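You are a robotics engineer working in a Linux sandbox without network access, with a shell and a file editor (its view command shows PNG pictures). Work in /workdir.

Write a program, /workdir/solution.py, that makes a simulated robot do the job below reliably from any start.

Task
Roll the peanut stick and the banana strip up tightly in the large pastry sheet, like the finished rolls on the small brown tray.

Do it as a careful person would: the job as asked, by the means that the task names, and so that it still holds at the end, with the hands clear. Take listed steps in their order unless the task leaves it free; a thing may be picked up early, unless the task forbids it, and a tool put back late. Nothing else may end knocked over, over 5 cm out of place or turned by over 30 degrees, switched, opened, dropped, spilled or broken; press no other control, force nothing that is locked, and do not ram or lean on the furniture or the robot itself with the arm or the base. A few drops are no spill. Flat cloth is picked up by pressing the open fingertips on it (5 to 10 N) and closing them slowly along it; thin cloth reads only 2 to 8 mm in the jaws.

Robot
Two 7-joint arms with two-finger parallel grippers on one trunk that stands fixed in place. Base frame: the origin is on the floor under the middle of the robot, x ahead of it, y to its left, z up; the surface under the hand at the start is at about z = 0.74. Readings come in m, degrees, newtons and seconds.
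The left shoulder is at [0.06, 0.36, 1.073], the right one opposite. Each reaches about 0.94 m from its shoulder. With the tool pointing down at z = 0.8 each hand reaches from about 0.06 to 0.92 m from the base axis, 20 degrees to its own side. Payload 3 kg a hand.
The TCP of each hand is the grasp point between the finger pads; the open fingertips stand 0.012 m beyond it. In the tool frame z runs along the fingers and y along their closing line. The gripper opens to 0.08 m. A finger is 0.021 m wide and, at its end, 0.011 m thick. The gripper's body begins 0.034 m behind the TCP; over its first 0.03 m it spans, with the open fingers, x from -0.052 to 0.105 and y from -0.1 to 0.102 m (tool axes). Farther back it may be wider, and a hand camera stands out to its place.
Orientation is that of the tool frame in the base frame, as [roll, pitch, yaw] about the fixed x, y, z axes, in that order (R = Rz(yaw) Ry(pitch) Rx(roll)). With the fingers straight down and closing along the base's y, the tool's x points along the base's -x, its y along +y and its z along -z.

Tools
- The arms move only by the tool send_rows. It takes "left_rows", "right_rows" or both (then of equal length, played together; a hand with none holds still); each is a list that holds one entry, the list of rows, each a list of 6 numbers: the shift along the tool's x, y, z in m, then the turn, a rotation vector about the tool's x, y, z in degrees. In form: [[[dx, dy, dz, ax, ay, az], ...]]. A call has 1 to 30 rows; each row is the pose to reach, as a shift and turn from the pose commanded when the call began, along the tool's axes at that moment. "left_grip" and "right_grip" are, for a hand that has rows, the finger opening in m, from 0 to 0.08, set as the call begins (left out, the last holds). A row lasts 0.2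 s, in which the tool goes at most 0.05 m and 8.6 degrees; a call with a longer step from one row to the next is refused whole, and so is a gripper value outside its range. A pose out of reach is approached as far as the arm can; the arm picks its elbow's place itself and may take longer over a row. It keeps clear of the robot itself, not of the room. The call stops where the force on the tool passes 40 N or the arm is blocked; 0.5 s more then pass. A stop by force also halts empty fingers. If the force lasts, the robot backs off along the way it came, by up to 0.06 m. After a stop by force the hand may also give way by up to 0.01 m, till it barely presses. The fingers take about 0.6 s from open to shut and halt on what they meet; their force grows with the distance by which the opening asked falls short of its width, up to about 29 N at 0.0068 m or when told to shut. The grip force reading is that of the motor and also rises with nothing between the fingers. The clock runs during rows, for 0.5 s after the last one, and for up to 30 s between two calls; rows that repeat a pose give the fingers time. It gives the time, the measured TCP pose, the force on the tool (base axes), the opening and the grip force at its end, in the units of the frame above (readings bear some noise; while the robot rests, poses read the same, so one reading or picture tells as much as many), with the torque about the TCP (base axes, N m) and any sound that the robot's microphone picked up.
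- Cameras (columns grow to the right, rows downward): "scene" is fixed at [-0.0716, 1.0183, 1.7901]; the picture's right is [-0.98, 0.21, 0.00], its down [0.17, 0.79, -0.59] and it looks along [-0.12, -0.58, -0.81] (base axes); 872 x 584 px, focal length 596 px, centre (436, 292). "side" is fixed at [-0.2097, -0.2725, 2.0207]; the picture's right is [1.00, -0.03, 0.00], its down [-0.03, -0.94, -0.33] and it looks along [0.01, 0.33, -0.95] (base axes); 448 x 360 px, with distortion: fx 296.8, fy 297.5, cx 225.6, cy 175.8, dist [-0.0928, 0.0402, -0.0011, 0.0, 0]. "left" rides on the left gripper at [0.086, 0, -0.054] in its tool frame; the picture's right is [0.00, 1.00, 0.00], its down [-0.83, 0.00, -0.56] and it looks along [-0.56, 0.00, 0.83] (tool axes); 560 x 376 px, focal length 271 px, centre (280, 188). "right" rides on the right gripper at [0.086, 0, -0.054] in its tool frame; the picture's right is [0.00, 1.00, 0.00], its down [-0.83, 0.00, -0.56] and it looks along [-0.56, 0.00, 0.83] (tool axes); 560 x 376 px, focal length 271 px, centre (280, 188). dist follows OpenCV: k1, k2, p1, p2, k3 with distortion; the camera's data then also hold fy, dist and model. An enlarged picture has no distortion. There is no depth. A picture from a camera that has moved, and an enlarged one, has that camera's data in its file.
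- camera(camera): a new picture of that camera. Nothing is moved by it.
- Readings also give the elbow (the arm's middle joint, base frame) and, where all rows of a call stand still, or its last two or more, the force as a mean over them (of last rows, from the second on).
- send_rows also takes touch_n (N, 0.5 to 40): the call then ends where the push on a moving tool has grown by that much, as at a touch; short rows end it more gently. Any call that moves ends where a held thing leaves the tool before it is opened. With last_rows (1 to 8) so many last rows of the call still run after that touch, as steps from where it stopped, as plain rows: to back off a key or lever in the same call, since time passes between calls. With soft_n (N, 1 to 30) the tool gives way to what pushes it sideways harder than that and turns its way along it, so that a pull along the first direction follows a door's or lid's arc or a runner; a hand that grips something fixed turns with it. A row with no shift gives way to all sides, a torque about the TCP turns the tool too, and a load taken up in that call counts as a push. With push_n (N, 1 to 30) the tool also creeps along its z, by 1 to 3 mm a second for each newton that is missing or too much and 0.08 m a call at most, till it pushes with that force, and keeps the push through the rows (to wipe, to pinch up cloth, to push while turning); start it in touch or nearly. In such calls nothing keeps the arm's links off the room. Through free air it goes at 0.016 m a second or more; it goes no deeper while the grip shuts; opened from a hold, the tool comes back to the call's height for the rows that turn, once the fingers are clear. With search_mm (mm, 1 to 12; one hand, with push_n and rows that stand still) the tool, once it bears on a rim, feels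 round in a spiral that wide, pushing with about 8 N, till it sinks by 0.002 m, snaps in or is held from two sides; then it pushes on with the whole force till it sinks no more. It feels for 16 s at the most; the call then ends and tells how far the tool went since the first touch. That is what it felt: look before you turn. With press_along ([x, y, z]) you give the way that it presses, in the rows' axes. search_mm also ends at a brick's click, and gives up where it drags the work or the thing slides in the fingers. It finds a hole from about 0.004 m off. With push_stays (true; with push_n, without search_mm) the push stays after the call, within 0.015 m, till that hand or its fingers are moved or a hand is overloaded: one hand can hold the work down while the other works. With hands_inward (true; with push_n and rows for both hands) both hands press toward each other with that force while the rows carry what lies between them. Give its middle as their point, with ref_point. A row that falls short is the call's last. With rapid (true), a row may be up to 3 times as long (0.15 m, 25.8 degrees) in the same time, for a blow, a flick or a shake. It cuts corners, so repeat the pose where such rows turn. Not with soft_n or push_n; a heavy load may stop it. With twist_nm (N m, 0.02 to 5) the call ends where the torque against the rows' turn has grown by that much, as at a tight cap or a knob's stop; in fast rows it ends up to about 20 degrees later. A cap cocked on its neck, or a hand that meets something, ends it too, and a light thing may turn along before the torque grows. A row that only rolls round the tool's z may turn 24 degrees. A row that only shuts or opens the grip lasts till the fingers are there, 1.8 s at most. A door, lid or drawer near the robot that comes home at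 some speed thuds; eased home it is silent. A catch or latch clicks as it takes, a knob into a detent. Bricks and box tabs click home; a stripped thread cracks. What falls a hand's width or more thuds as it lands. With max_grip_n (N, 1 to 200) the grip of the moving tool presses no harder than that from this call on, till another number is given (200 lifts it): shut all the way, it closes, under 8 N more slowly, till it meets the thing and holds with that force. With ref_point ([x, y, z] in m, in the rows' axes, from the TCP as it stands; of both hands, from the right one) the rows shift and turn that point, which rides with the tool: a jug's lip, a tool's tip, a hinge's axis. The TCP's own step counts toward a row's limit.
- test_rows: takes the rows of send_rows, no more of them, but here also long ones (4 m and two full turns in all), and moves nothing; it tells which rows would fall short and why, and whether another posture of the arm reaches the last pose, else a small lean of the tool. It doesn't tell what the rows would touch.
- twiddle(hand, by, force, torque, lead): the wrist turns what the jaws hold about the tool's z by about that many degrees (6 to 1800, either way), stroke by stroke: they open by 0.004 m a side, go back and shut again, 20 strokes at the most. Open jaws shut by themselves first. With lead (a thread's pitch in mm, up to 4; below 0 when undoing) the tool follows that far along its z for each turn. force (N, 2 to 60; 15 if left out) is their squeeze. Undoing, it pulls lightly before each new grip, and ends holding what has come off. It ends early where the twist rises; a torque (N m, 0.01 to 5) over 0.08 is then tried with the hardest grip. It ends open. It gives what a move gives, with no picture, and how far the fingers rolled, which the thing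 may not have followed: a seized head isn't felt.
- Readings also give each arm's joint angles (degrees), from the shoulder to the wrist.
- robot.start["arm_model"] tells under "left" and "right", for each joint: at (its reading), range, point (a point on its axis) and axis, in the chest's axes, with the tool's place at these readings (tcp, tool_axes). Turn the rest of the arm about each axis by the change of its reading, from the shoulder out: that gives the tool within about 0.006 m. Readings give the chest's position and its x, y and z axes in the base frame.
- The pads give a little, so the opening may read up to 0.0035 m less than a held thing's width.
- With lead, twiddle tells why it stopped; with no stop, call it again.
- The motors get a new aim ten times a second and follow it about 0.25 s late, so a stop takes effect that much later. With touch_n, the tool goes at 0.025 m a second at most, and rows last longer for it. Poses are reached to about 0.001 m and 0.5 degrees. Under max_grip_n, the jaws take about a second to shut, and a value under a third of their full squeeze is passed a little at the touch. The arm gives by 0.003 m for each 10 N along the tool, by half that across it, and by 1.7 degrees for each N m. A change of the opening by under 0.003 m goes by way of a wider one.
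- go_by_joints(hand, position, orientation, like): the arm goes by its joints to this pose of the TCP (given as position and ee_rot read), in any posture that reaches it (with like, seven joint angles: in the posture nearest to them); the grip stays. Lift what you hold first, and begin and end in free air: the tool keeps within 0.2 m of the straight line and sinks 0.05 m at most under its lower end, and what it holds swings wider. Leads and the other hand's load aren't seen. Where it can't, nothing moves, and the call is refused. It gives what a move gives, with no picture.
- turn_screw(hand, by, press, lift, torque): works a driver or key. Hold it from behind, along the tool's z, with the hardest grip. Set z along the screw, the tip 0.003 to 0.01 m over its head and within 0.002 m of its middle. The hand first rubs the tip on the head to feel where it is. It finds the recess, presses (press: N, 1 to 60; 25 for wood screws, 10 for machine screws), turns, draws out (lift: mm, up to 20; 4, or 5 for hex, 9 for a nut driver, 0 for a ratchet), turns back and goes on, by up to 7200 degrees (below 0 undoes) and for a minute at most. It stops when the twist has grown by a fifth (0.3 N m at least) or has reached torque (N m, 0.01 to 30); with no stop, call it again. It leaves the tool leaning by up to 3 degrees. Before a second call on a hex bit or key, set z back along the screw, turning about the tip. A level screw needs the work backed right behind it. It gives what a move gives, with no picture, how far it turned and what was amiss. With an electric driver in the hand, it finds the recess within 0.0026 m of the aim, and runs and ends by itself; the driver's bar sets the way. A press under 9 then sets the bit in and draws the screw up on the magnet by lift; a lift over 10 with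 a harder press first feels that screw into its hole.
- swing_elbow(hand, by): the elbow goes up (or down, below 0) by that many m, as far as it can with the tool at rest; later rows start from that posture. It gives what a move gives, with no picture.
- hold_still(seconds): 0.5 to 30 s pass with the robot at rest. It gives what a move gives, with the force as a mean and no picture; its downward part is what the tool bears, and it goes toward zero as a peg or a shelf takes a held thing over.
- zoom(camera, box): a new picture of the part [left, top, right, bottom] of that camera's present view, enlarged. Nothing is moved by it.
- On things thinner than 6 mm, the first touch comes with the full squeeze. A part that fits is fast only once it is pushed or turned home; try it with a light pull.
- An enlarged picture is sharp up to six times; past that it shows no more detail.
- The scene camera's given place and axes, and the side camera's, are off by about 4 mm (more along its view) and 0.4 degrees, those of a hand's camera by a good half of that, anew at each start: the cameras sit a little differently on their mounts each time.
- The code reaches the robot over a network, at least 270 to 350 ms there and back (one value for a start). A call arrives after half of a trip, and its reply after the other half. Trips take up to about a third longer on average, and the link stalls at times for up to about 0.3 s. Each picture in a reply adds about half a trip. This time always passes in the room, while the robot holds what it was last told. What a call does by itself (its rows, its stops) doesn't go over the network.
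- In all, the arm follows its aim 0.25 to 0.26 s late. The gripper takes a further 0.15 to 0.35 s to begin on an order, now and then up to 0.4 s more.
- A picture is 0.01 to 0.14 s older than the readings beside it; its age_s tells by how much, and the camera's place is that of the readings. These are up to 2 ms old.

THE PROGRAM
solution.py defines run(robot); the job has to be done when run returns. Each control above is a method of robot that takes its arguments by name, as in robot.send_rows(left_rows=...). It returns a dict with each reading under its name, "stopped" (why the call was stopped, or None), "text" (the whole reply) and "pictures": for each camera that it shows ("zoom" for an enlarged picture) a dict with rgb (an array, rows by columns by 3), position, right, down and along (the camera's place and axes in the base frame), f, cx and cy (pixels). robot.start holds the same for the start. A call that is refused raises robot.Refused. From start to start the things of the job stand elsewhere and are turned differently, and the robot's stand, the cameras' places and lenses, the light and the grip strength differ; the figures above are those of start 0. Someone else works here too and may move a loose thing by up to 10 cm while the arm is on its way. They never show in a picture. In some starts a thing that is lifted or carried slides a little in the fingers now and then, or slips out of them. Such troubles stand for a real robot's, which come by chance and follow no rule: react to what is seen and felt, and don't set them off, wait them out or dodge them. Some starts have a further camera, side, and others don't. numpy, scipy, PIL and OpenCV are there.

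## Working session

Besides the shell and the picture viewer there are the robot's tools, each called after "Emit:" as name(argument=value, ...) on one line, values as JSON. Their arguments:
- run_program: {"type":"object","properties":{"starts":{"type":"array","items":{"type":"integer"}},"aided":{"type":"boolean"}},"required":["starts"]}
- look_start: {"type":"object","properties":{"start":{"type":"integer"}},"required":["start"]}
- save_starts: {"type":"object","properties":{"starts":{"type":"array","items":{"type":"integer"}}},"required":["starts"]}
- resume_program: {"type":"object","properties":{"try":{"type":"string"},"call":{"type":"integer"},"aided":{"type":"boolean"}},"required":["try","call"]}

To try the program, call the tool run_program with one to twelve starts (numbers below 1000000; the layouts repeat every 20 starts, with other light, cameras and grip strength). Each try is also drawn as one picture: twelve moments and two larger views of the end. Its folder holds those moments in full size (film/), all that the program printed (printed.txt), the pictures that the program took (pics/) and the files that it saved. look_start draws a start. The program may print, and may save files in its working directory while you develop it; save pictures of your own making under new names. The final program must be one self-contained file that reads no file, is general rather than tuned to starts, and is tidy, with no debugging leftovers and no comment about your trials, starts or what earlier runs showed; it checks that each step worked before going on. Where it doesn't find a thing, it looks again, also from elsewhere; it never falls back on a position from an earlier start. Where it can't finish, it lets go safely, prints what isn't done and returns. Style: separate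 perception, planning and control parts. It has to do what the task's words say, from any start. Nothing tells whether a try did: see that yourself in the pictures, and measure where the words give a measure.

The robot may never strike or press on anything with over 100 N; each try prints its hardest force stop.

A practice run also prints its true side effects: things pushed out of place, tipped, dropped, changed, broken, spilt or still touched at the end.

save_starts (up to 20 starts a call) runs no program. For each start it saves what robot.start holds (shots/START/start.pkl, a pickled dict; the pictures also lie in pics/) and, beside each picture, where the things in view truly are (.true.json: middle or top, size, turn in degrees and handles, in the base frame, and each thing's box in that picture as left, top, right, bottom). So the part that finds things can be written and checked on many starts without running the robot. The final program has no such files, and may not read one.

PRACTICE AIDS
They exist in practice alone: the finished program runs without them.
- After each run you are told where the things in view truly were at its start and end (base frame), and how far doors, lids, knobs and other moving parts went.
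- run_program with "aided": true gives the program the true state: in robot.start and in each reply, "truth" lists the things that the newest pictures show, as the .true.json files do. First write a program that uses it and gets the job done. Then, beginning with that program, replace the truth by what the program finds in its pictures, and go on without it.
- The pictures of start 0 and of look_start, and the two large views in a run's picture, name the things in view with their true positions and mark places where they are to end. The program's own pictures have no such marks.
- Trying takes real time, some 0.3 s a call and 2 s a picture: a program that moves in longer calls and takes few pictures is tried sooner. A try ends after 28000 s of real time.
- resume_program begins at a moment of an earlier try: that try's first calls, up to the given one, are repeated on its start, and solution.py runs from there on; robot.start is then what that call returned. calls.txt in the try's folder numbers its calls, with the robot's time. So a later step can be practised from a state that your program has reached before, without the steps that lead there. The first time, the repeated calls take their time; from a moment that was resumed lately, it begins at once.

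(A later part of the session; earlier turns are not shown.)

View /workdir/dev/m.png

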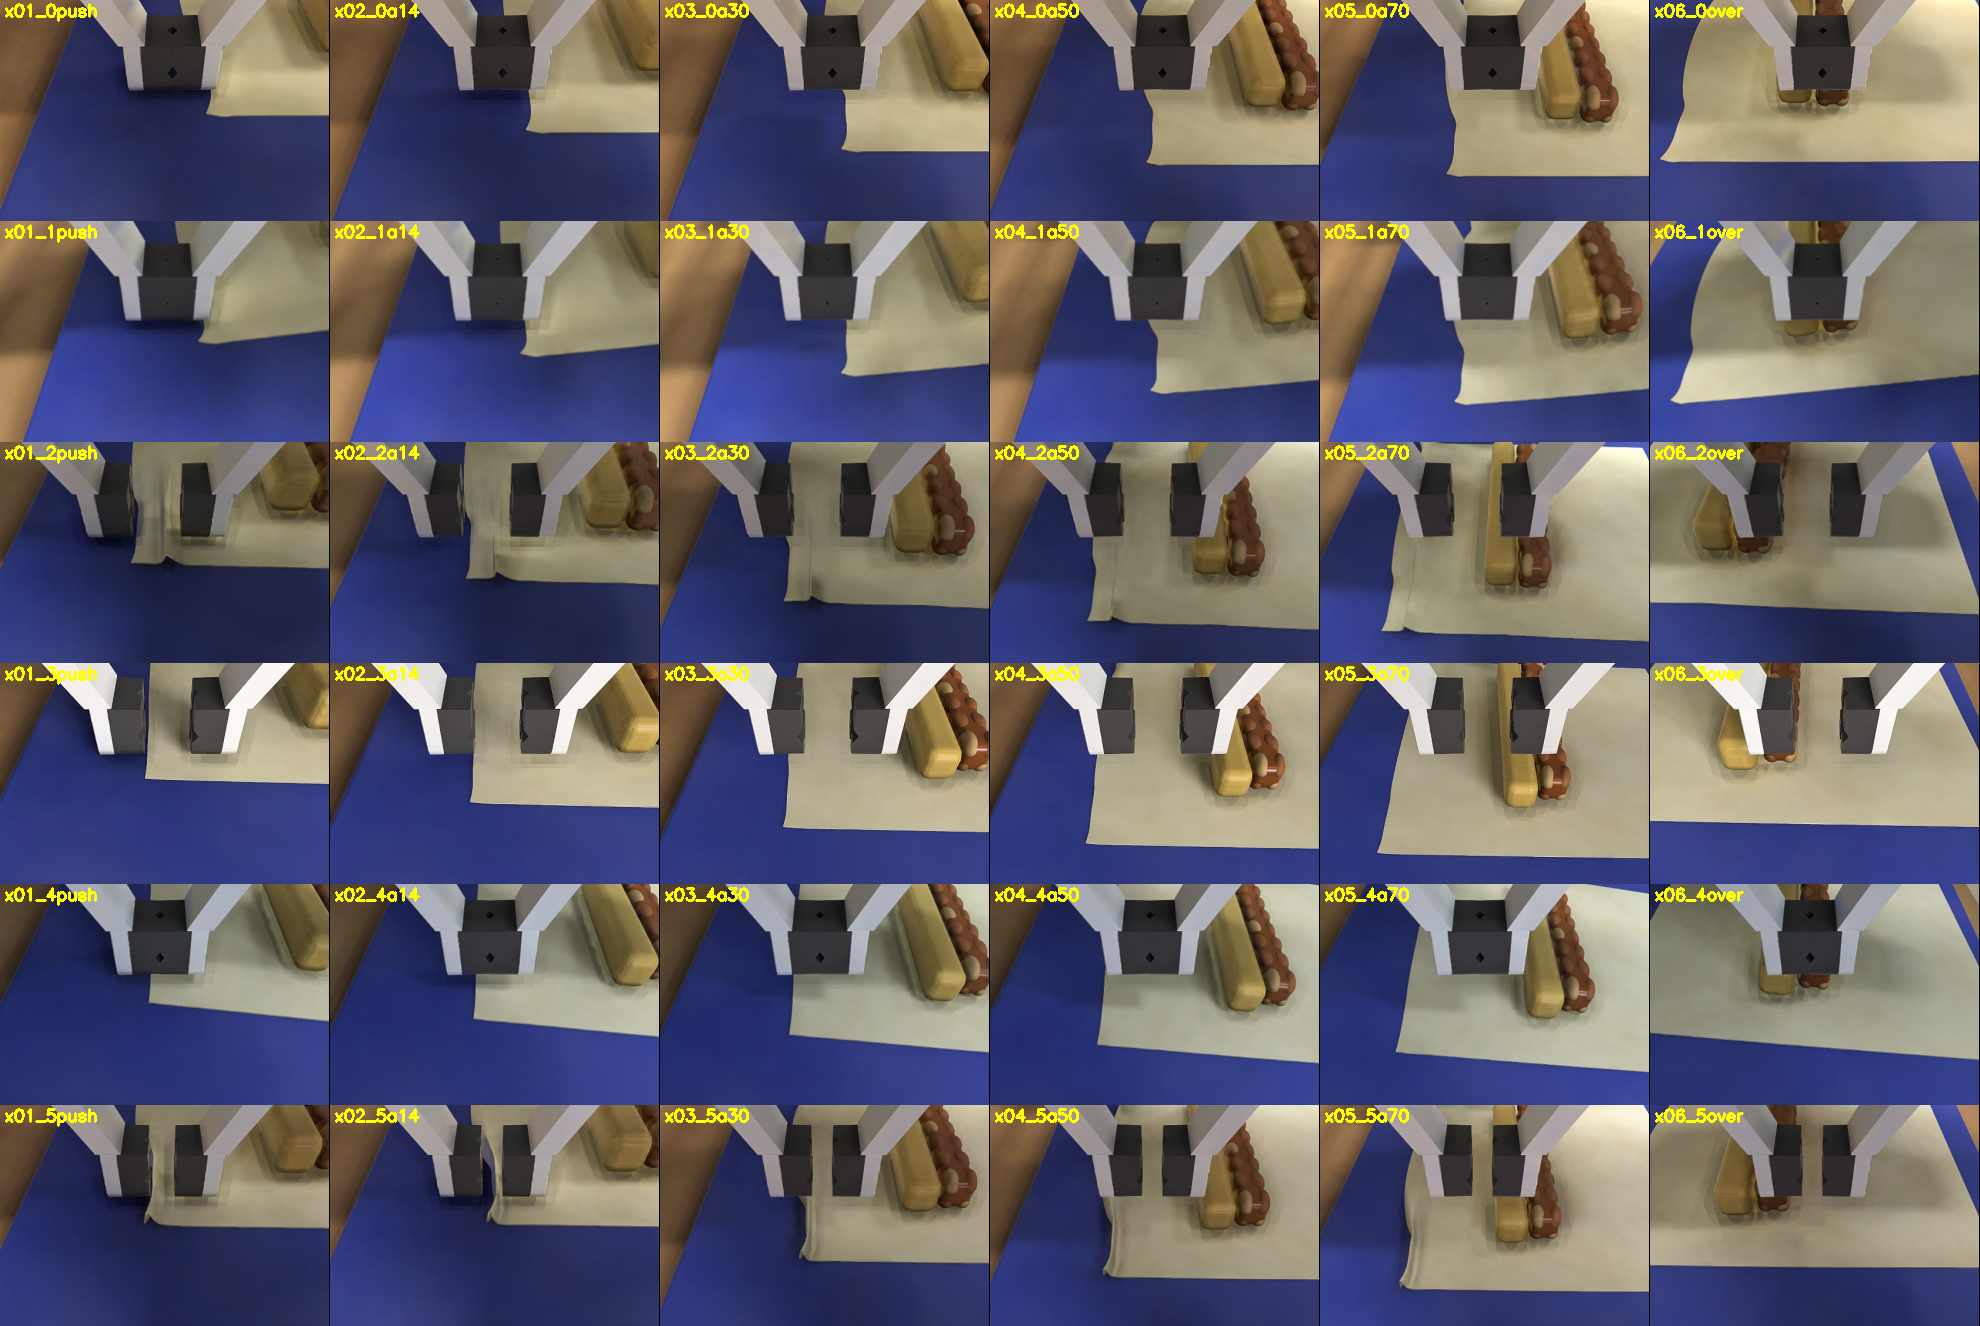

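```bash
cd /workdir; ls; ls dev runs; cat dev/lib.py; cat dev/lib2.py
```

```text
dev
pics
runs
shots
solution.py
start0
dev:
blank.png
e1.py
e2.py
e3.py
e4.py
e5.py
e6.py
e7.py
e8.py
e9.py
lib.py
lib2.py
m.png
m_left.png
m_right.png
m_scene.png
m_side.png
mm.py
mont.py

runs:
002_start0
003_start0
004_start0
006_start0
006_start20
006_start40
006_start60
007_start0
007_start20
007_start40
007_start60
008_start0
008_start20
008_start40
008_start60
009_start0
009_start100
009_start20
009_start40
009_start60
009_start80
010_start0
010_start100
010_start20
010_start40
010_start60
010_start80
011_start0
011_start100
011_start20
011_start40
011_start60
011_start80
import numpy as np, cv2, time
from scipy.spatial.transform import Rotation as Rot, Slerp

DOWN = np.diag([-1., 1., -1.])
def rz(a): return Rot.from_euler('z', a, degrees=True).as_matrix()
def ry(a): return Rot.from_euler('y', a, degrees=True).as_matrix()
def rx(a): return Rot.from_euler('x', a, degrees=True).as_matrix()
def down(yaw=0): return rz(yaw) @ DOWN

class Bot:
    def __init__(s, robot):
        s.r = robot; s.last = robot.start; s.n = 0
        s.cmd = {h: s.meas(h) for h in ('left', 'right')}
    def meas(s, h):
        return np.array(s.last[h + '_position'], float), Rot.from_euler('xyz', s.last[h + '_ee_rot'], degrees=True).as_matrix()
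    def path(s, h, wps, step=0.045, astep=8.0):
        p0, R0 = s.cmd[h]; out = []
        for p, R in wps:
            p = np.array(p, float)
            rv = Rot.from_matrix(R0.T @ R).as_rotvec()
            n = max(1, int(np.ceil(np.linalg.norm(p - p0) / step)), int(np.ceil(np.degrees(np.linalg.norm(rv)) / astep)))
            for i in range(1, n + 1):
                out.append((p0 + (p - p0) * i / n, R0 @ Rot.from_rotvec(rv * i / n).as_matrix()))
            p0, R0 = p, R
        return out
    def send(s, paths, grips={}, **kw):
        n = max(len(p) for p in paths.values())
        paths = {h: p + [p[-1]] * (n - len(p)) for h, p in paths.items()}
        k = 0
        while k < n:
            m = min(30, n - k)
            for h, pa in paths.items():
                for j in range(m):
                    if np.degrees(np.linalg.norm(Rot.from_matrix(s.cmd[h][1].T @ pa[k + j][1]).as_rotvec())) > 170: m = j; break
            a = dict(kw)
            for h, pa in paths.items():
                p0, R0 = s.cmd[h]
                a[h + '_rows'] = [[[float(x) for x in np.r_[R0.T @ (p - p0), Rot.from_matrix(R0.T @ R).as_rotvec(degrees=True)]] for p, R in pa[k:k + m]]]
                if grips.get(h) is not None: a[h + '_grip'] = float(grips[h])
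            s.last = s.r.send_rows(**a)
            if s.last['stopped'] or 'push_n' in kw:
                if s.last['stopped']: print('STOP', s.last['stopped'])
                for h in paths: s.cmd[h] = s.meas(h)
                if s.last['stopped']: return s.last
            else:
                for h, pa in paths.items(): s.cmd[h] = pa[k + m - 1]
            k += m
        return s.last
    def go(s, h, p=None, R=None, grip=None, step=0.045, astep=8.0, hold=0, **kw):
        p = s.cmd[h][0] if p is None else p
        R = s.cmd[h][1] if R is None else R
        pa = s.path(h, [(p, R)], step, astep)
        return s.send({h: pa + [pa[-1]] * hold}, {h: grip}, **kw)
    def via(s, h, wps, grip=None, step=0.045, astep=8.0, hold=0, **kw):
        pa = s.path(h, wps, step, astep)
        return s.send({h: pa + [pa[-1]] * hold}, {h: grip}, **kw)
    def rep(s, h, tag=''):
        l = s.last
        print(f"[{l['t']:.1f}] {tag} {h} p", l[h + '_position'], l[h + '_ee_rot'], 'F', l[h + '_force'], 'w', l[h + '_grip_width'], 'gf', l[h + '_grip_force'], 'err mm', np.round(1000 * (s.meas(h)[0] - s.cmd[h][0]), 1))
    def shot(s, cam, name, box=None):
        if box is None: r = s.r.camera(camera=cam); pic = r['pictures'][cam]
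        else: r = s.r.zoom(camera=cam, box=box); pic = r['pictures']['zoom']
        s.n += 1
        if name != 'tmp': cv2.imwrite(f'x{s.n:02d}_{name}.png', (pic['rgb'][::-1, ::-1] if pic['down'][2] > 0 else pic['rgb'])[..., ::-1])
        if 'truth' in r: s.truth = r['truth']
        return pic
def thing(truth, name):
    if isinstance(truth, dict): truth = truth['things']
    return [t for t in truth if t['name'] == name][0]
def look_pose(target, dist, az, el, roll_flip=False):
    """tool pose whose camera looks at target from dist, heading az (deg, direction of view), pitch el below the horizon"""
    a = np.array([np.cos(np.radians(az)) * np.cos(np.radians(el)), np.sin(np.radians(az)) * np.cos(np.radians(el)), -np.sin(np.radians(el))])
    R = rz(az) @ ry(el - 55.7) @ DOWN
    cam = np.array(target) - dist * a
    return cam - R @ np.array([0.086, 0, -0.054]), R

def wrap90(a): return (a + 90) % 180 - 90
def place_stick(b, t, dest, h='left'):
    c = np.array(t['centre']); yaw = t['yaw']
    # tool x along the stick
    y = min([yaw + k * 180 for k in (-2, -1, 0, 1, 2)], key=lambda a: abs(a + 70))
    b.go(h, c + [0, 0, 0.08], down(y), grip=0.04)
    b.go(h, c + [0, 0, 0.006], step=0.02)
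    b.go(h, grip=0.0, max_grip_n=12); b.rep(h, 'grasp')
    b.via(h, [(c + [0, 0, 0.06], down(y)), (np.array(dest) + [0, 0, 0.06], down(-90))])
    b.go(h, np.array(dest) + [0, 0, 0.0065], step=0.015); b.rep(h, 'put')
    b.go(h, grip=0.022)
    b.go(h, np.array(dest) + [0, 0, 0.07], step=0.03)
def show(b):
    for t in b.last.get('truth', []) or getattr(b,'truth',[]):
        if t['name'] in ('large pastry sheet', 'peanut stick', 'banana strip'): print('    ', {k: v for k, v in t.items() if k not in ('size', 'box')})

def proj(pic, P):
    d = np.array(P) - pic['position']; z = d @ pic['along']
    return np.array([pic['cx'] + pic['f'] * (d @ pic['right']) / z, pic['cy'] + pic['f'] * (d @ pic['down']) / z])
def campose(b, h):
    p, R = b.meas(h)
    return dict(position=p + R @ [0.086, 0, -0.054], right=R[:, 1], down=R @ [-0.8265, 0, -0.5629], along=R @ [-0.5629, 0, 0.8265], f=271.3, cx=280, cy=188)
def zshot(b, h, name, P, width):
    c = campose(b, h); u, v = proj(c, P); w = 271.3 * width / ((np.array(P) - c['position']) @ c['along']) / 2; hh = w * 376 / 560
    return b.shot(h, name, [int(max(0, u - w)), int(max(0, v - hh)), int(min(560, u + w)), int(min(376, v + hh))])

import os, builtins
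START = int(os.getcwd().split('start')[-1].split('_')[0]) if 'start' in os.getcwd() else 0
VAR = START // 20
_log = open('log.txt', 'a')
def print(*a): builtins.print(*a, file=_log, flush=True)
def sync(b, h): b.cmd[h] = b.meas(h)
def pinch(b, h, x, y, z0, yaw=90, w=0.035, F=8):
    b.go(h, [x, y, z0+0.045], down(yaw), grip=w)
    b.go(h, [x, y, z0+0.017], step=0.015)
    b.go(h, push_n=F, hold=5)
    b.go(h, push_n=F, hold=5, grip=0.0, max_grip_n=200); b.rep(h, 'pinch')
    p, R = b.meas(h); b.cmd[h] = (p - [0, 0, 0.0003*F], down(yaw))
    return b.last[h + '_grip_width']

HANDS = (('left', 1), ('right', -1))
def both(b, wps, grip=None, step=0.045, astep=8.0, hold=0, **kw):
    """wps: (x, y0, half span, z[, tilt about y]); both hands mirror each other"""
    paths = {}
    for h, s in HANDS:
        paths[h] = b.path(h, [([w[0], w[1] + s * w[2], w[3]], ry(w[4] if len(w) > 4 else 0) @ down(-90 * s)) for w in wps], step, astep)
    n = max(map(len, paths.values())) + hold
    paths = {h: p + [p[-1]] * (n - len(p)) for h, p in paths.items()}
    return b.send(paths, {h: grip for h in paths}, **kw)
def stay(b, grip=None, hold=1, **kw):
    return b.send({h: [b.cmd[h]] * hold for h, s in HANDS}, {h: grip for h, s in HANDS}, **kw)
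def rep2(b, tag): b.rep('left', tag); b.rep('right', tag)
def pinch2(b, x, y0, hs, z0, w=0.035, F=8):
    both(b, [(x, y0, hs, z0+0.045)], grip=w)
    both(b, [(x, y0, hs, z0+0.017)], step=0.015); rep2(b, 'above')
    stay(b, push_n=F, hold=6); rep2(b, 'press')
    stay(b, push_n=F, hold=5, grip=0.0, max_grip_n=200); rep2(b, 'pinch')
    for h, s in HANDS: b.cmd[h] = (b.meas(h)[0] - [0, 0, 0.0003*F], down(-90*s))
def observe(b, name, xc, y0, z0, top=True, width=0.13):
    pl, Rl = look_pose([xc, y0+0.085, z0+0.01], 0.22, -90, 16)
    pr, Rr = look_pose([xc, y0-0.085, z0+0.01], 0.22, 90, 16)
    b.send({'left': b.path('left', [(pl, Rl)]), 'right': b.path('right', [(pr, Rr)])})
    zshot(b, 'left', name+'L', [xc, y0+0.07, z0+0.015], width)
    zshot(b, 'right', name+'R', [xc, y0-0.07, z0+0.015], width)
    show(b)
def setup(b, T, L1, names=('peanut stick','banana strip')):
    sh = np.array(thing(T, 'large pastry sheet')['centre']); x0 = sh[0]-0.085; y0=sh[1]; z0=0.756
    b.go('right', [0.4,y0-0.35,1.0], down(90))
    xc = x0+L1+0.016
    place_stick(b, thing(T,names[0]), [xc-0.016, y0, z0+0.009])
    place_stick(b, thing(T,names[1]), [xc+0.016, y0, z0+0.009])
    b.go('left', [xc,y0,z0+0.05], grip=0.06)
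    b.go('left', [xc,y0,z0+0.0165], step=0.015)
    b.go('left', grip=0.0, max_grip_n=8); b.rep('left','squeeze')
    b.go('left', grip=0.045)
    b.go('left', [xc,y0,z0+0.06])
    b.go('left', [xc,y0+0.1,z0+0.08])
    return x0,y0,z0,xc
def fold(b, xp, xn, s, free, hs, y0, z0, H=0.018, tag='', S=None):
    tip=0.013; r=abs(xn-xp)
    wp=[(xn-s*r*np.cos(np.radians(a)), y0, hs, z0+tip+r*0.9*np.sin(np.radians(a))) for a in (15,30,45,60,75)]
    both(b, wp, step=0.008); rep2(b,'up'); S(tag+'up')
    r2=free-0.016
    wp=[(xn+s*r2*np.cos(np.radians(a)), y0, hs, z0+tip+H+r2*0.9*np.sin(np.radians(a))) for a in (90,65,40,20)]
    wp.append((xn+s*r2, y0, hs, z0+tip+H+0.003))
    both(b, wp, step=0.008); rep2(b,'over'); S(tag+'over')
    return xn+s*r2

def watch(b, xc, y0, z0):
    pl, Rl = look_pose([xc, y0+0.085, z0+0.01], 0.24, -90, 12)
    b.go('left', pl, Rl, grip=0.08)
def fold1(b, T, L1, d=0.025, w=0.035, hs=0.066, S=lambda n: None):
    x0,y0,z0,xc = setup(b,T,L1)
    x = x0+d-w/2
    both(b, [(x,y0,0.1,z0+0.08)])
    pinch2(b,x,y0,hs,z0,w,8); b.shot('left','tmp'); show(b)
    xs=thing(b.truth,'peanut stick')['centre'][0]-0.008
    xe=fold(b,b.cmd['left'][0][0],xs,1,L1-0.012,hs,y0,z0,0.018,'1',S)
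    stay(b,grip=0.012,hold=2)
    both(b,[(xe+0.004,y0,hs,z0+0.07),(xe+0.004,y0,0.12,z0+0.09)],step=0.015)
    return y0,z0
def centre(b):
    b.shot('left','tmp'); return (thing(b.truth,'peanut stick')['centre'][0]+thing(b.truth,'banana strip')['centre'][0])/2
def fold2(b, L1, y0, z0, d=0.025, w=0.035, hs=0.066, S=lambda n: None):
    xc=centre(b)
    c=np.array(thing(b.truth,'large pastry sheet')['corners']); x1=np.sort(c[:,0])[2:].mean()
    x=x1-d+w/2
    both(b, [(x,y0,0.1,z0+0.08)])
    pinch2(b,x,y0,hs,z0,w,8); xs=centre(b)+0.016
    xe=fold(b,b.cmd['left'][0][0],xs,-1,0.138-L1-0.012,hs,y0,z0,0.021,'2',S)
    both(b,[(xe+0.004,y0,hs,z0+0.022)],step=0.005); S('down')
    stay(b,grip=0.012,hold=2)
    both(b,[(xe,y0,hs,z0+0.07),(xe,y0,0.12,z0+0.09)],step=0.015)

YAW=[0.0]
def both(b, wps, grip=None, step=0.045, astep=8.0, hold=0, **kw):
    paths = {}
    for h, s in HANDS:
        paths[h] = b.path(h, [([w[0], w[1] + s * w[2], w[3]], ry(w[4] if len(w) > 4 else 0) @ down(-(90+YAW[0]) * s)) for w in wps], step, astep)
    n = max(map(len, paths.values())) + hold
    paths = {h: p + [p[-1]] * (n - len(p)) for h, p in paths.items()}
    return b.send(paths, {h: grip for h in paths}, **kw)
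def pinch2(b, x, y0, hs, z0, w=0.035, F=8):
    both(b, [(x, y0, hs, z0+0.045)], grip=w)
    both(b, [(x, y0, hs, z0+0.017)], step=0.015); rep2(b, 'above')
    stay(b, push_n=F, hold=6)
    stay(b, push_n=F, hold=5, grip=0.0, max_grip_n=200); rep2(b, 'pinch')
    for h, s in HANDS: b.cmd[h] = (b.meas(h)[0] - [0, 0, 0.0003*F], down(-(90+YAW[0])*s))
def stroke(b, h, x, dx, y0, z0, F, S=None, n=1):
    b.go(h,[x,y0,z0+0.055],down(0),grip=0.07); sync(b,h)
    b.go(h,[x,y0,z0+0.039],down(0),step=0.015)
    b.go(h,push_n=F,hold=7); b.rep(h,'press')
    for i in range(n):
        b.go(h,b.cmd[h][0]+[dx/n,0,0],down(0),step=0.004,push_n=F); b.rep(h,'roll')
        if S: S(f'roll{i}'); show(b)
    b.go(h,b.cmd[h][0]+[0,0,0.025],step=0.015); sync(b,h)
```

```bash
cd /workdir; cat dev/mm.py; for f in dev/e6.py dev/e7.py dev/e8.py; do echo "#### $f"; cat $f; done; ls runs/008_start0
```

```text
import sys,glob; sys.path.insert(0,'dev'); from mont import mont
import re
ds=sorted(glob.glob('runs/*'),key=lambda d:[int(x) for x in re.findall(r'\d+',d)][:2])
tag=sys.argv[1]
if tag=='last': tag=ds[-1].split('/')[1][:3]
ds=[d for d in ds if d.split('/')[1].startswith(tag)]
w=int(sys.argv[2]) if len(sys.argv)>2 else 330
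sel=sys.argv[3] if len(sys.argv)>3 else ':'
if len(sys.argv)>4: ds=eval('ds['+sys.argv[4]+']')
rows=[]
for d in ds:
    f=sorted(glob.glob(d+'/x*.png'))
    rows.append([f[i] for i in eval(sel) if i<len(f)] if sel.startswith('[') else eval('f['+sel+']'))
n=max(map(len,rows)); cols=min(n,2000//w)
import cv2,numpy as np
cv2.imwrite('dev/blank.png',np.zeros((10,10,3),np.uint8))
nn=-(-n//cols)*cols if n>cols or n*2>2000//w else n
if n*2<=2000//w: cols=(2000//w)//n*n
fs=sum([r+['dev/blank.png']*(nn-len(r)) for r in rows],[])
print([d.split('/')[1] for d in ds]); mont(fs,'dev/m.png',cols,w,int(w*376/560))
#### dev/e6.py
def setup(b, T, L1, names=('peanut stick','banana strip')):
    sh = np.array(thing(T, 'large pastry sheet')['centre']); x0 = sh[0]-0.085; y0=sh[1]; z0=0.756
    b.go('right', [0.4,y0-0.35,1.0], down(90))
    xc = x0+L1+0.016
    place_stick(b, thing(T,names[0]), [xc-0.016, y0, z0+0.009])
    place_stick(b, thing(T,names[1]), [xc+0.016, y0, z0+0.009])
    b.go('left', [xc,y0,z0+0.05], grip=0.06)
    b.go('left', [xc,y0,z0+0.0165], step=0.015)
    b.go('left', grip=0.0, max_grip_n=8); b.rep('left','squeeze')
    b.go('left', grip=0.045)
    b.go('left', [xc,y0,z0+0.06])
    b.go('left', [xc,y0+0.1,z0+0.08])
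    return x0,y0,z0,xc
def fold(b, xp, xn, s, free, hs, y0, z0, H=0.018, tag='', S=None):
    tip=0.013; r=abs(xn-xp)
    wp=[(xn-s*r*np.cos(np.radians(a)), y0, hs, z0+tip+r*0.9*np.sin(np.radians(a))) for a in (15,30,45,60,75)]
    both(b, wp, step=0.008); rep2(b,'up'); S(tag+'up')
    r2=free-0.016
    wp=[(xn+s*r2*np.cos(np.radians(a)), y0, hs, z0+tip+H+r2*0.9*np.sin(np.radians(a))) for a in (90,65,40,20)]
    wp.append((xn+s*r2, y0, hs, z0+tip+H+0.003))
    both(b, wp, step=0.008); rep2(b,'over'); S(tag+'over')
    return xn+s*r2
def run(robot):
    b = Bot(robot); T = robot.start['truth']
    L1, d, w, hs = [(0.055,0.025,0.035,0.06),(0.06,0.022,0.05,0.06),(0.065,0.025,0.035,0.07),(0.055,0.022,0.05,0.05)][VAR]
    x0,y0,z0,xc = setup(b,T,L1)
    S=lambda n: b.shot('left',f'{VAR}{n}')
    x = x0+d-w/2
    both(b, [(x,y0,0.1,z0+0.08)])
    pinch2(b,x,y0,hs,z0,w,8); S('pinch'); show(b)
    xs=thing(b.truth,'peanut stick')['centre'][0]-0.008
    xe=fold(b,b.cmd['left'][0][0],xs,1,L1-0.012,hs,y0,z0,0.018,'1',S)
    stay(b,grip=0.012,hold=2)
    both(b,[(xe+0.004,y0,hs,z0+0.09)],step=0.01)
    observe(b,f'{VAR}f1',xc,y0,z0)
    c=np.array(thing(b.truth,'large pastry sheet')['corners']); x1=c[:2,0].mean()
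    x=x1-d+w/2
    both(b, [(x,y0,0.1,z0+0.08)])
    pinch2(b,x,y0,hs,z0,w,8); S('pinch'); show(b)
    xs=thing(b.truth,'banana strip')['centre'][0]+0.008
    xe=fold(b,b.cmd['left'][0][0],xs,-1,138-L1*1000 and 0.138-L1-0.012,hs,y0,z0,0.021,'2',S)
    both(b,[(xe+0.004,y0,hs,z0+0.022)],step=0.005); S('down')
    stay(b,grip=0.012,hold=2)
    both(b,[(xe,y0,hs,z0+0.09)],step=0.01)
    observe(b,f'{VAR}f2',xc,y0,z0)
#### dev/e7.py
def run(robot):
    b = Bot(robot); T = robot.start['truth']
    L1=[0.07,0.07,0.06,0.055,0.05,0.05][VAR]
    y0,z0=fold1(b,T,L1)
    if VAR>=3: fold2(b,L1,y0,z0)
    xc=centre(b); watch(b,xc,y0,z0)
    S=lambda n: zshot(b,'left',f'{VAR}{n}',[xc+(0.02 if VAR<3 else -0.01),y0+0.06,z0+0.02],0.14)
    S('start'); h='right'
    if VAR<3:
        F=[3,8,1][VAR]
        b.go(h,[xc-0.012,y0,z0+0.07],down(0),grip=0.07)
        b.go(h,[xc-0.012,y0,z0+0.037],step=0.015)
        b.go(h,push_n=F,hold=6); b.rep(h,'press')
        for i in range(4):
            b.go(h,b.cmd[h][0]+[0.018,0,0],down(0),step=0.003,push_n=F); b.rep(h,'roll'); S(f'roll{i}'); show(b)
        b.go(h,b.cmd[h][0]+[0,0,0.06]); S('end')
    else:
        b.go(h,[xc,y0,z0+0.07],down(90),grip=0.07)
        b.go(h,[xc,y0,z0+0.0165],step=0.015)
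        b.go(h,grip=0.0,max_grip_n=10); b.rep(h,'grip'); S('grip')
        b.go(h,[xc,y0,z0+0.045],step=0.008); S('lift')
        if VAR==3:
            b.go(h,[xc,y0,z0+0.09],step=0.01); b.go(h,R=ry(60)@down(90)); S('tilt')
            b.go(h,R=down(90)); b.go(h,[xc,y0,z0+0.018],step=0.008)
        elif VAR==4:
            b.via(h,[([xc+0.02,y0,z0+0.032],down(90)),([xc-0.01,y0,z0+0.021],down(90))],step=0.004); S('sweep')
            b.go(h,[xc-0.02,y0,z0+0.018],step=0.004)
        else:
            b.go(h,[xc+0.01,y0,z0+0.04],ry(-22)@down(90),step=0.004,astep=4)
            b.go(h,[xc-0.01,y0,z0+0.028],step=0.004); S('sweep')
            b.go(h,[xc-0.02,y0,z0+0.018],down(90),step=0.002,astep=4)
        S('down')
        b.go(h,grip=0.055); b.go(h,b.cmd[h][0]+[0,0,0.06],step=0.015); S('end'); show(b)
#### dev/e8.py
def run(robot):
    b = Bot(robot); T = robot.start['truth']
    L1=[0.05,0.05,0.058,0.062,0.05,0.05][VAR]
    kw={}
    if VAR in(3,4): YAW[0]=20; kw=dict(hs=0.078,d=0.025)
    if VAR==5: YAW[0]=0; kw=dict(hs=0.083,d=0.025)
    y0,z0=fold1(b,T,L1,**kw)
    if VAR in (4,5): observe(b,f'{VAR}f1',centre(b),y0,z0)
    if VAR in (0,1,4,5):
        YAW[0]=-YAW[0]
        fold2(b,L1,y0,z0,**kw)
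    xc=centre(b); x00=xc; watch(b,xc+0.035,y0,z0)
    S=lambda n: zshot(b,'left',f'{VAR}{n}',[x00+0.035,y0+0.06,z0+0.02],0.15)
    S('start'); h='right'
    if VAR in (2,3):
        b.go(h,[xc+0.003,y0,z0+0.07],down(90),grip=0.046)
        b.go(h,[xc+0.003,y0,z0+0.0165],step=0.008)
        b.go(h,grip=0.036,hold=3); S('grip')
        b.go(h,grip=0.05); b.go(h,[xc,y0,z0+0.07]); S('sq')
    F=3
    for k in range(3):
        xc=centre(b)
        if VAR==1: stroke(b,h,xc+0.0,0.045,y0,z0,F,S,1)
        else: stroke(b,h,xc-0.012,0.06,y0,z0,F,S,2 if k==0 or VAR==0 else 1)
    b.go(h,b.cmd[h][0]+[0,0,0.06]); S('end')
calls.txt
film
film.png
log.txt
pics
printed.txt
solution.py
x01_0pinch.png
x02_01up.png
x03_01over.png
x04_0f1L.png
x05_0f1R.png
x06_0pinch.png
x07_02up.png
x08_02over.png
x09_0down.png
x10_0f2L.png
x11_0f2R.png
```

```bash
cd /workdir; python3 dev/mm.py 008 480 "[1,2,3,6,7,8,9,10]" 0:1; cat runs/008_start0/log.txt | cut -c1-330 | tail -30
```

```text
['008_start0']
[52.7] press left p [0.3529, 0.058, 0.7688] [179.8, 0.2, 90.3] F [-2.4, 3.5, 7.8] w 0.0358 gf 0.1 err mm [0. 0. 0.]
[52.7] press right p [0.3519, -0.0596, 0.7689] [-179.6, 0.0, -90.0] F [-2.0, -2.1, 8.1] w 0.0346 gf 0.0 err mm [0. 0. 0.]
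[55.0] pinch left p [0.3543, 0.0567, 0.769] [179.7, 0.3, 90.1] F [1.6, 0.5, 8.1] w 0.0015 gf 29.2 err mm [0. 0. 0.]
[55.0] pinch right p [0.3538, -0.0588, 0.769] [-179.7, 0.3, -90.0] F [2.3, -0.5, 8.2] w 0.0015 gf 28.9 err mm [0. 0. 0.]
     {'name': 'large pastry sheet', 'centre': [0.423, 0.001, 0.757], 'corners': [[0.51, -0.082, 0.756], [0.505, 0.088, 0.756], [0.345, 0.079, 0.758], [0.345, -0.079, 0.757]], 'top_z': 0.763}
     {'name': 'peanut stick', 'centre': [0.401, 0.0, 0.765], 'yaw': -88.0, 'tilt': 0, 'foot_top_z': [0.757, 0.773]}
     {'name': 'banana strip', 'centre': [0.417, -0.002, 0.765], 'yaw': -88.0, 'tilt': 0, 'foot_top_z': [0.757, 0.773]}
[59.0] up left p [0.3807, 0.0619, 0.8008] [-179.9, 0.1, 90.0] F [1.2, -0.7, -0.1] w 0.0015 gf 29.4 err mm [-2.3  1.9 -1.8]
[59.0] up right p [0.3811, -0.0609, 0.801] [-180.0, 0.1, -90.0] F [-1.0, 1.6, 0.6] w 0.0015 gf 29.2 err mm [-1.9 -0.9 -1.6]
[62.6] over left p [0.4184, 0.0618, 0.7882] [-179.9, 0.1, 90.0] F [0.2, -1.1, 0.7] w 0.0015 gf 29.0 err mm [-1.6  1.8 -1.8]
[62.6] over right p [0.4169, -0.0613, 0.7891] [-180.0, 0.2, -90.0] F [0.3, 1.3, -0.8] w 0.0015 gf 28.6 err mm [-3.1 -1.3 -0.9]
     {'name': 'large pastry sheet', 'centre': [0.434, 0.002, 0.761], 'corners': [[0.506, -0.081, 0.756], [0.503, 0.089, 0.756], [0.392, 0.085, 0.763], [0.389, -0.083, 0.763]], 'top_z': 0.778}
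     {'name': 'peanut stick', 'centre': [0.402, 0.001, 0.765], 'yaw': -90.0, 'tilt': 0, 'foot_top_z': [0.757, 0.773]}
     {'name': 'banana strip', 'centre': [0.419, -0.001, 0.765], 'yaw': -90.0, 'tilt': 0, 'foot_top_z': [0.757, 0.773]}
[77.3] above left p [0.495, 0.0622, 0.7717] [-180.0, 0.1, 89.9] F [-0.4, 0.3, 1.1] w 0.0348 gf 0.0 err mm [-2.   2.2 -1.3]
[77.3] above right p [0.4946, -0.0602, 0.7702] [-180.0, 0.1, -90.0] F [0.2, 0.1, 0.0] w 0.0345 gf 0.1 err mm [-2.4 -0.2 -2.8]
[79.4] press left p [0.4953, 0.0622, 0.769] [-179.8, 0.1, 89.8] F [-1.3, 1.2, 9.8] w 0.0349 gf 1.2 err mm [0. 0. 0.]
[79.4] press right p [0.4951, -0.0601, 0.7691] [179.8, 0.1, -89.9] F [-2.3, -1.5, 9.8] w 0.0351 gf 1.6 err mm [0. 0. 0.]
[81.6] pinch left p [0.4944, 0.0617, 0.7691] [-179.8, 0.0, 89.8] F [-6.9, 1.2, 11.6] w 0.0017 gf 28.4 err mm [0. 0. 0.]
[81.6] pinch right p [0.4947, -0.0597, 0.769] [179.9, 0.2, -89.9] F [-2.5, 0.8, 9.8] w 0.0019 gf 29.2 err mm [0. 0. 0.]
     {'name': 'large pastry sheet', 'centre': [0.442, 0.0, 0.762], 'corners': [[0.499, -0.079, 0.756], [0.503, 0.083, 0.758], [0.397, 0.083, 0.763], [0.402, -0.086, 0.763]], 'top_z': 0.778}
     {'name': 'peanut stick', 'centre': [0.41, -0.001, 0.765], 'yaw': -88.0, 'tilt': 0, 'foot_top_z': [0.757, 0.773]}
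     {'name': 'banana strip', 'centre': [0.428, -0.003, 0.765], 'yaw': -88.0, 'tilt': 0, 'foot_top_z': [0.757, 0.773]}
[85.2] up left p [0.4522, 0.0601, 0.8203] [-179.8, 0.1, 89.8] F [-0.1, 0.4, -0.4] w 0.0017 gf 29.0 err mm [1.1 0.1 0.5]
[85.2] up right p [0.4517, -0.0608, 0.8181] [179.8, 0.1, -89.9] F [-0.1, 0.2, -0.1] w 0.0019 gf 29.2 err mm [ 0.6 -0.8 -1.7]
[89.6] over left p [0.381, 0.0606, 0.7935] [-179.8, 0.1, 89.7] F [0.5, -0.1, -0.1] w 0.0017 gf 29.2 err mm [0.  0.6 0.5]
[89.6] over right p [0.381, -0.0611, 0.7916] [179.8, 0.1, -89.9] F [0.6, -0.4, 1.1] w 0.0019 gf 29.0 err mm [ 0.  -1.1 -1.4]
     {'name': 'large pastry sheet', 'centre': [0.414, -0.001, 0.766], 'corners': [[0.438, -0.083, 0.763], [0.438, 0.083, 0.764], [0.391, 0.083, 0.765], [0.391, -0.08, 0.757]], 'top_z': 0.776}
     {'name': 'peanut stick', 'centre': [0.412, -0.001, 0.765], 'yaw': -91.0, 'tilt': 0, 'foot_top_z': [0.757, 0.773]}
     {'name': 'banana strip', 'centre': [0.428, -0.003, 0.765], 'yaw': -91.0, 'tilt': 0, 'foot_top_z': [0.757, 0.773]}
```

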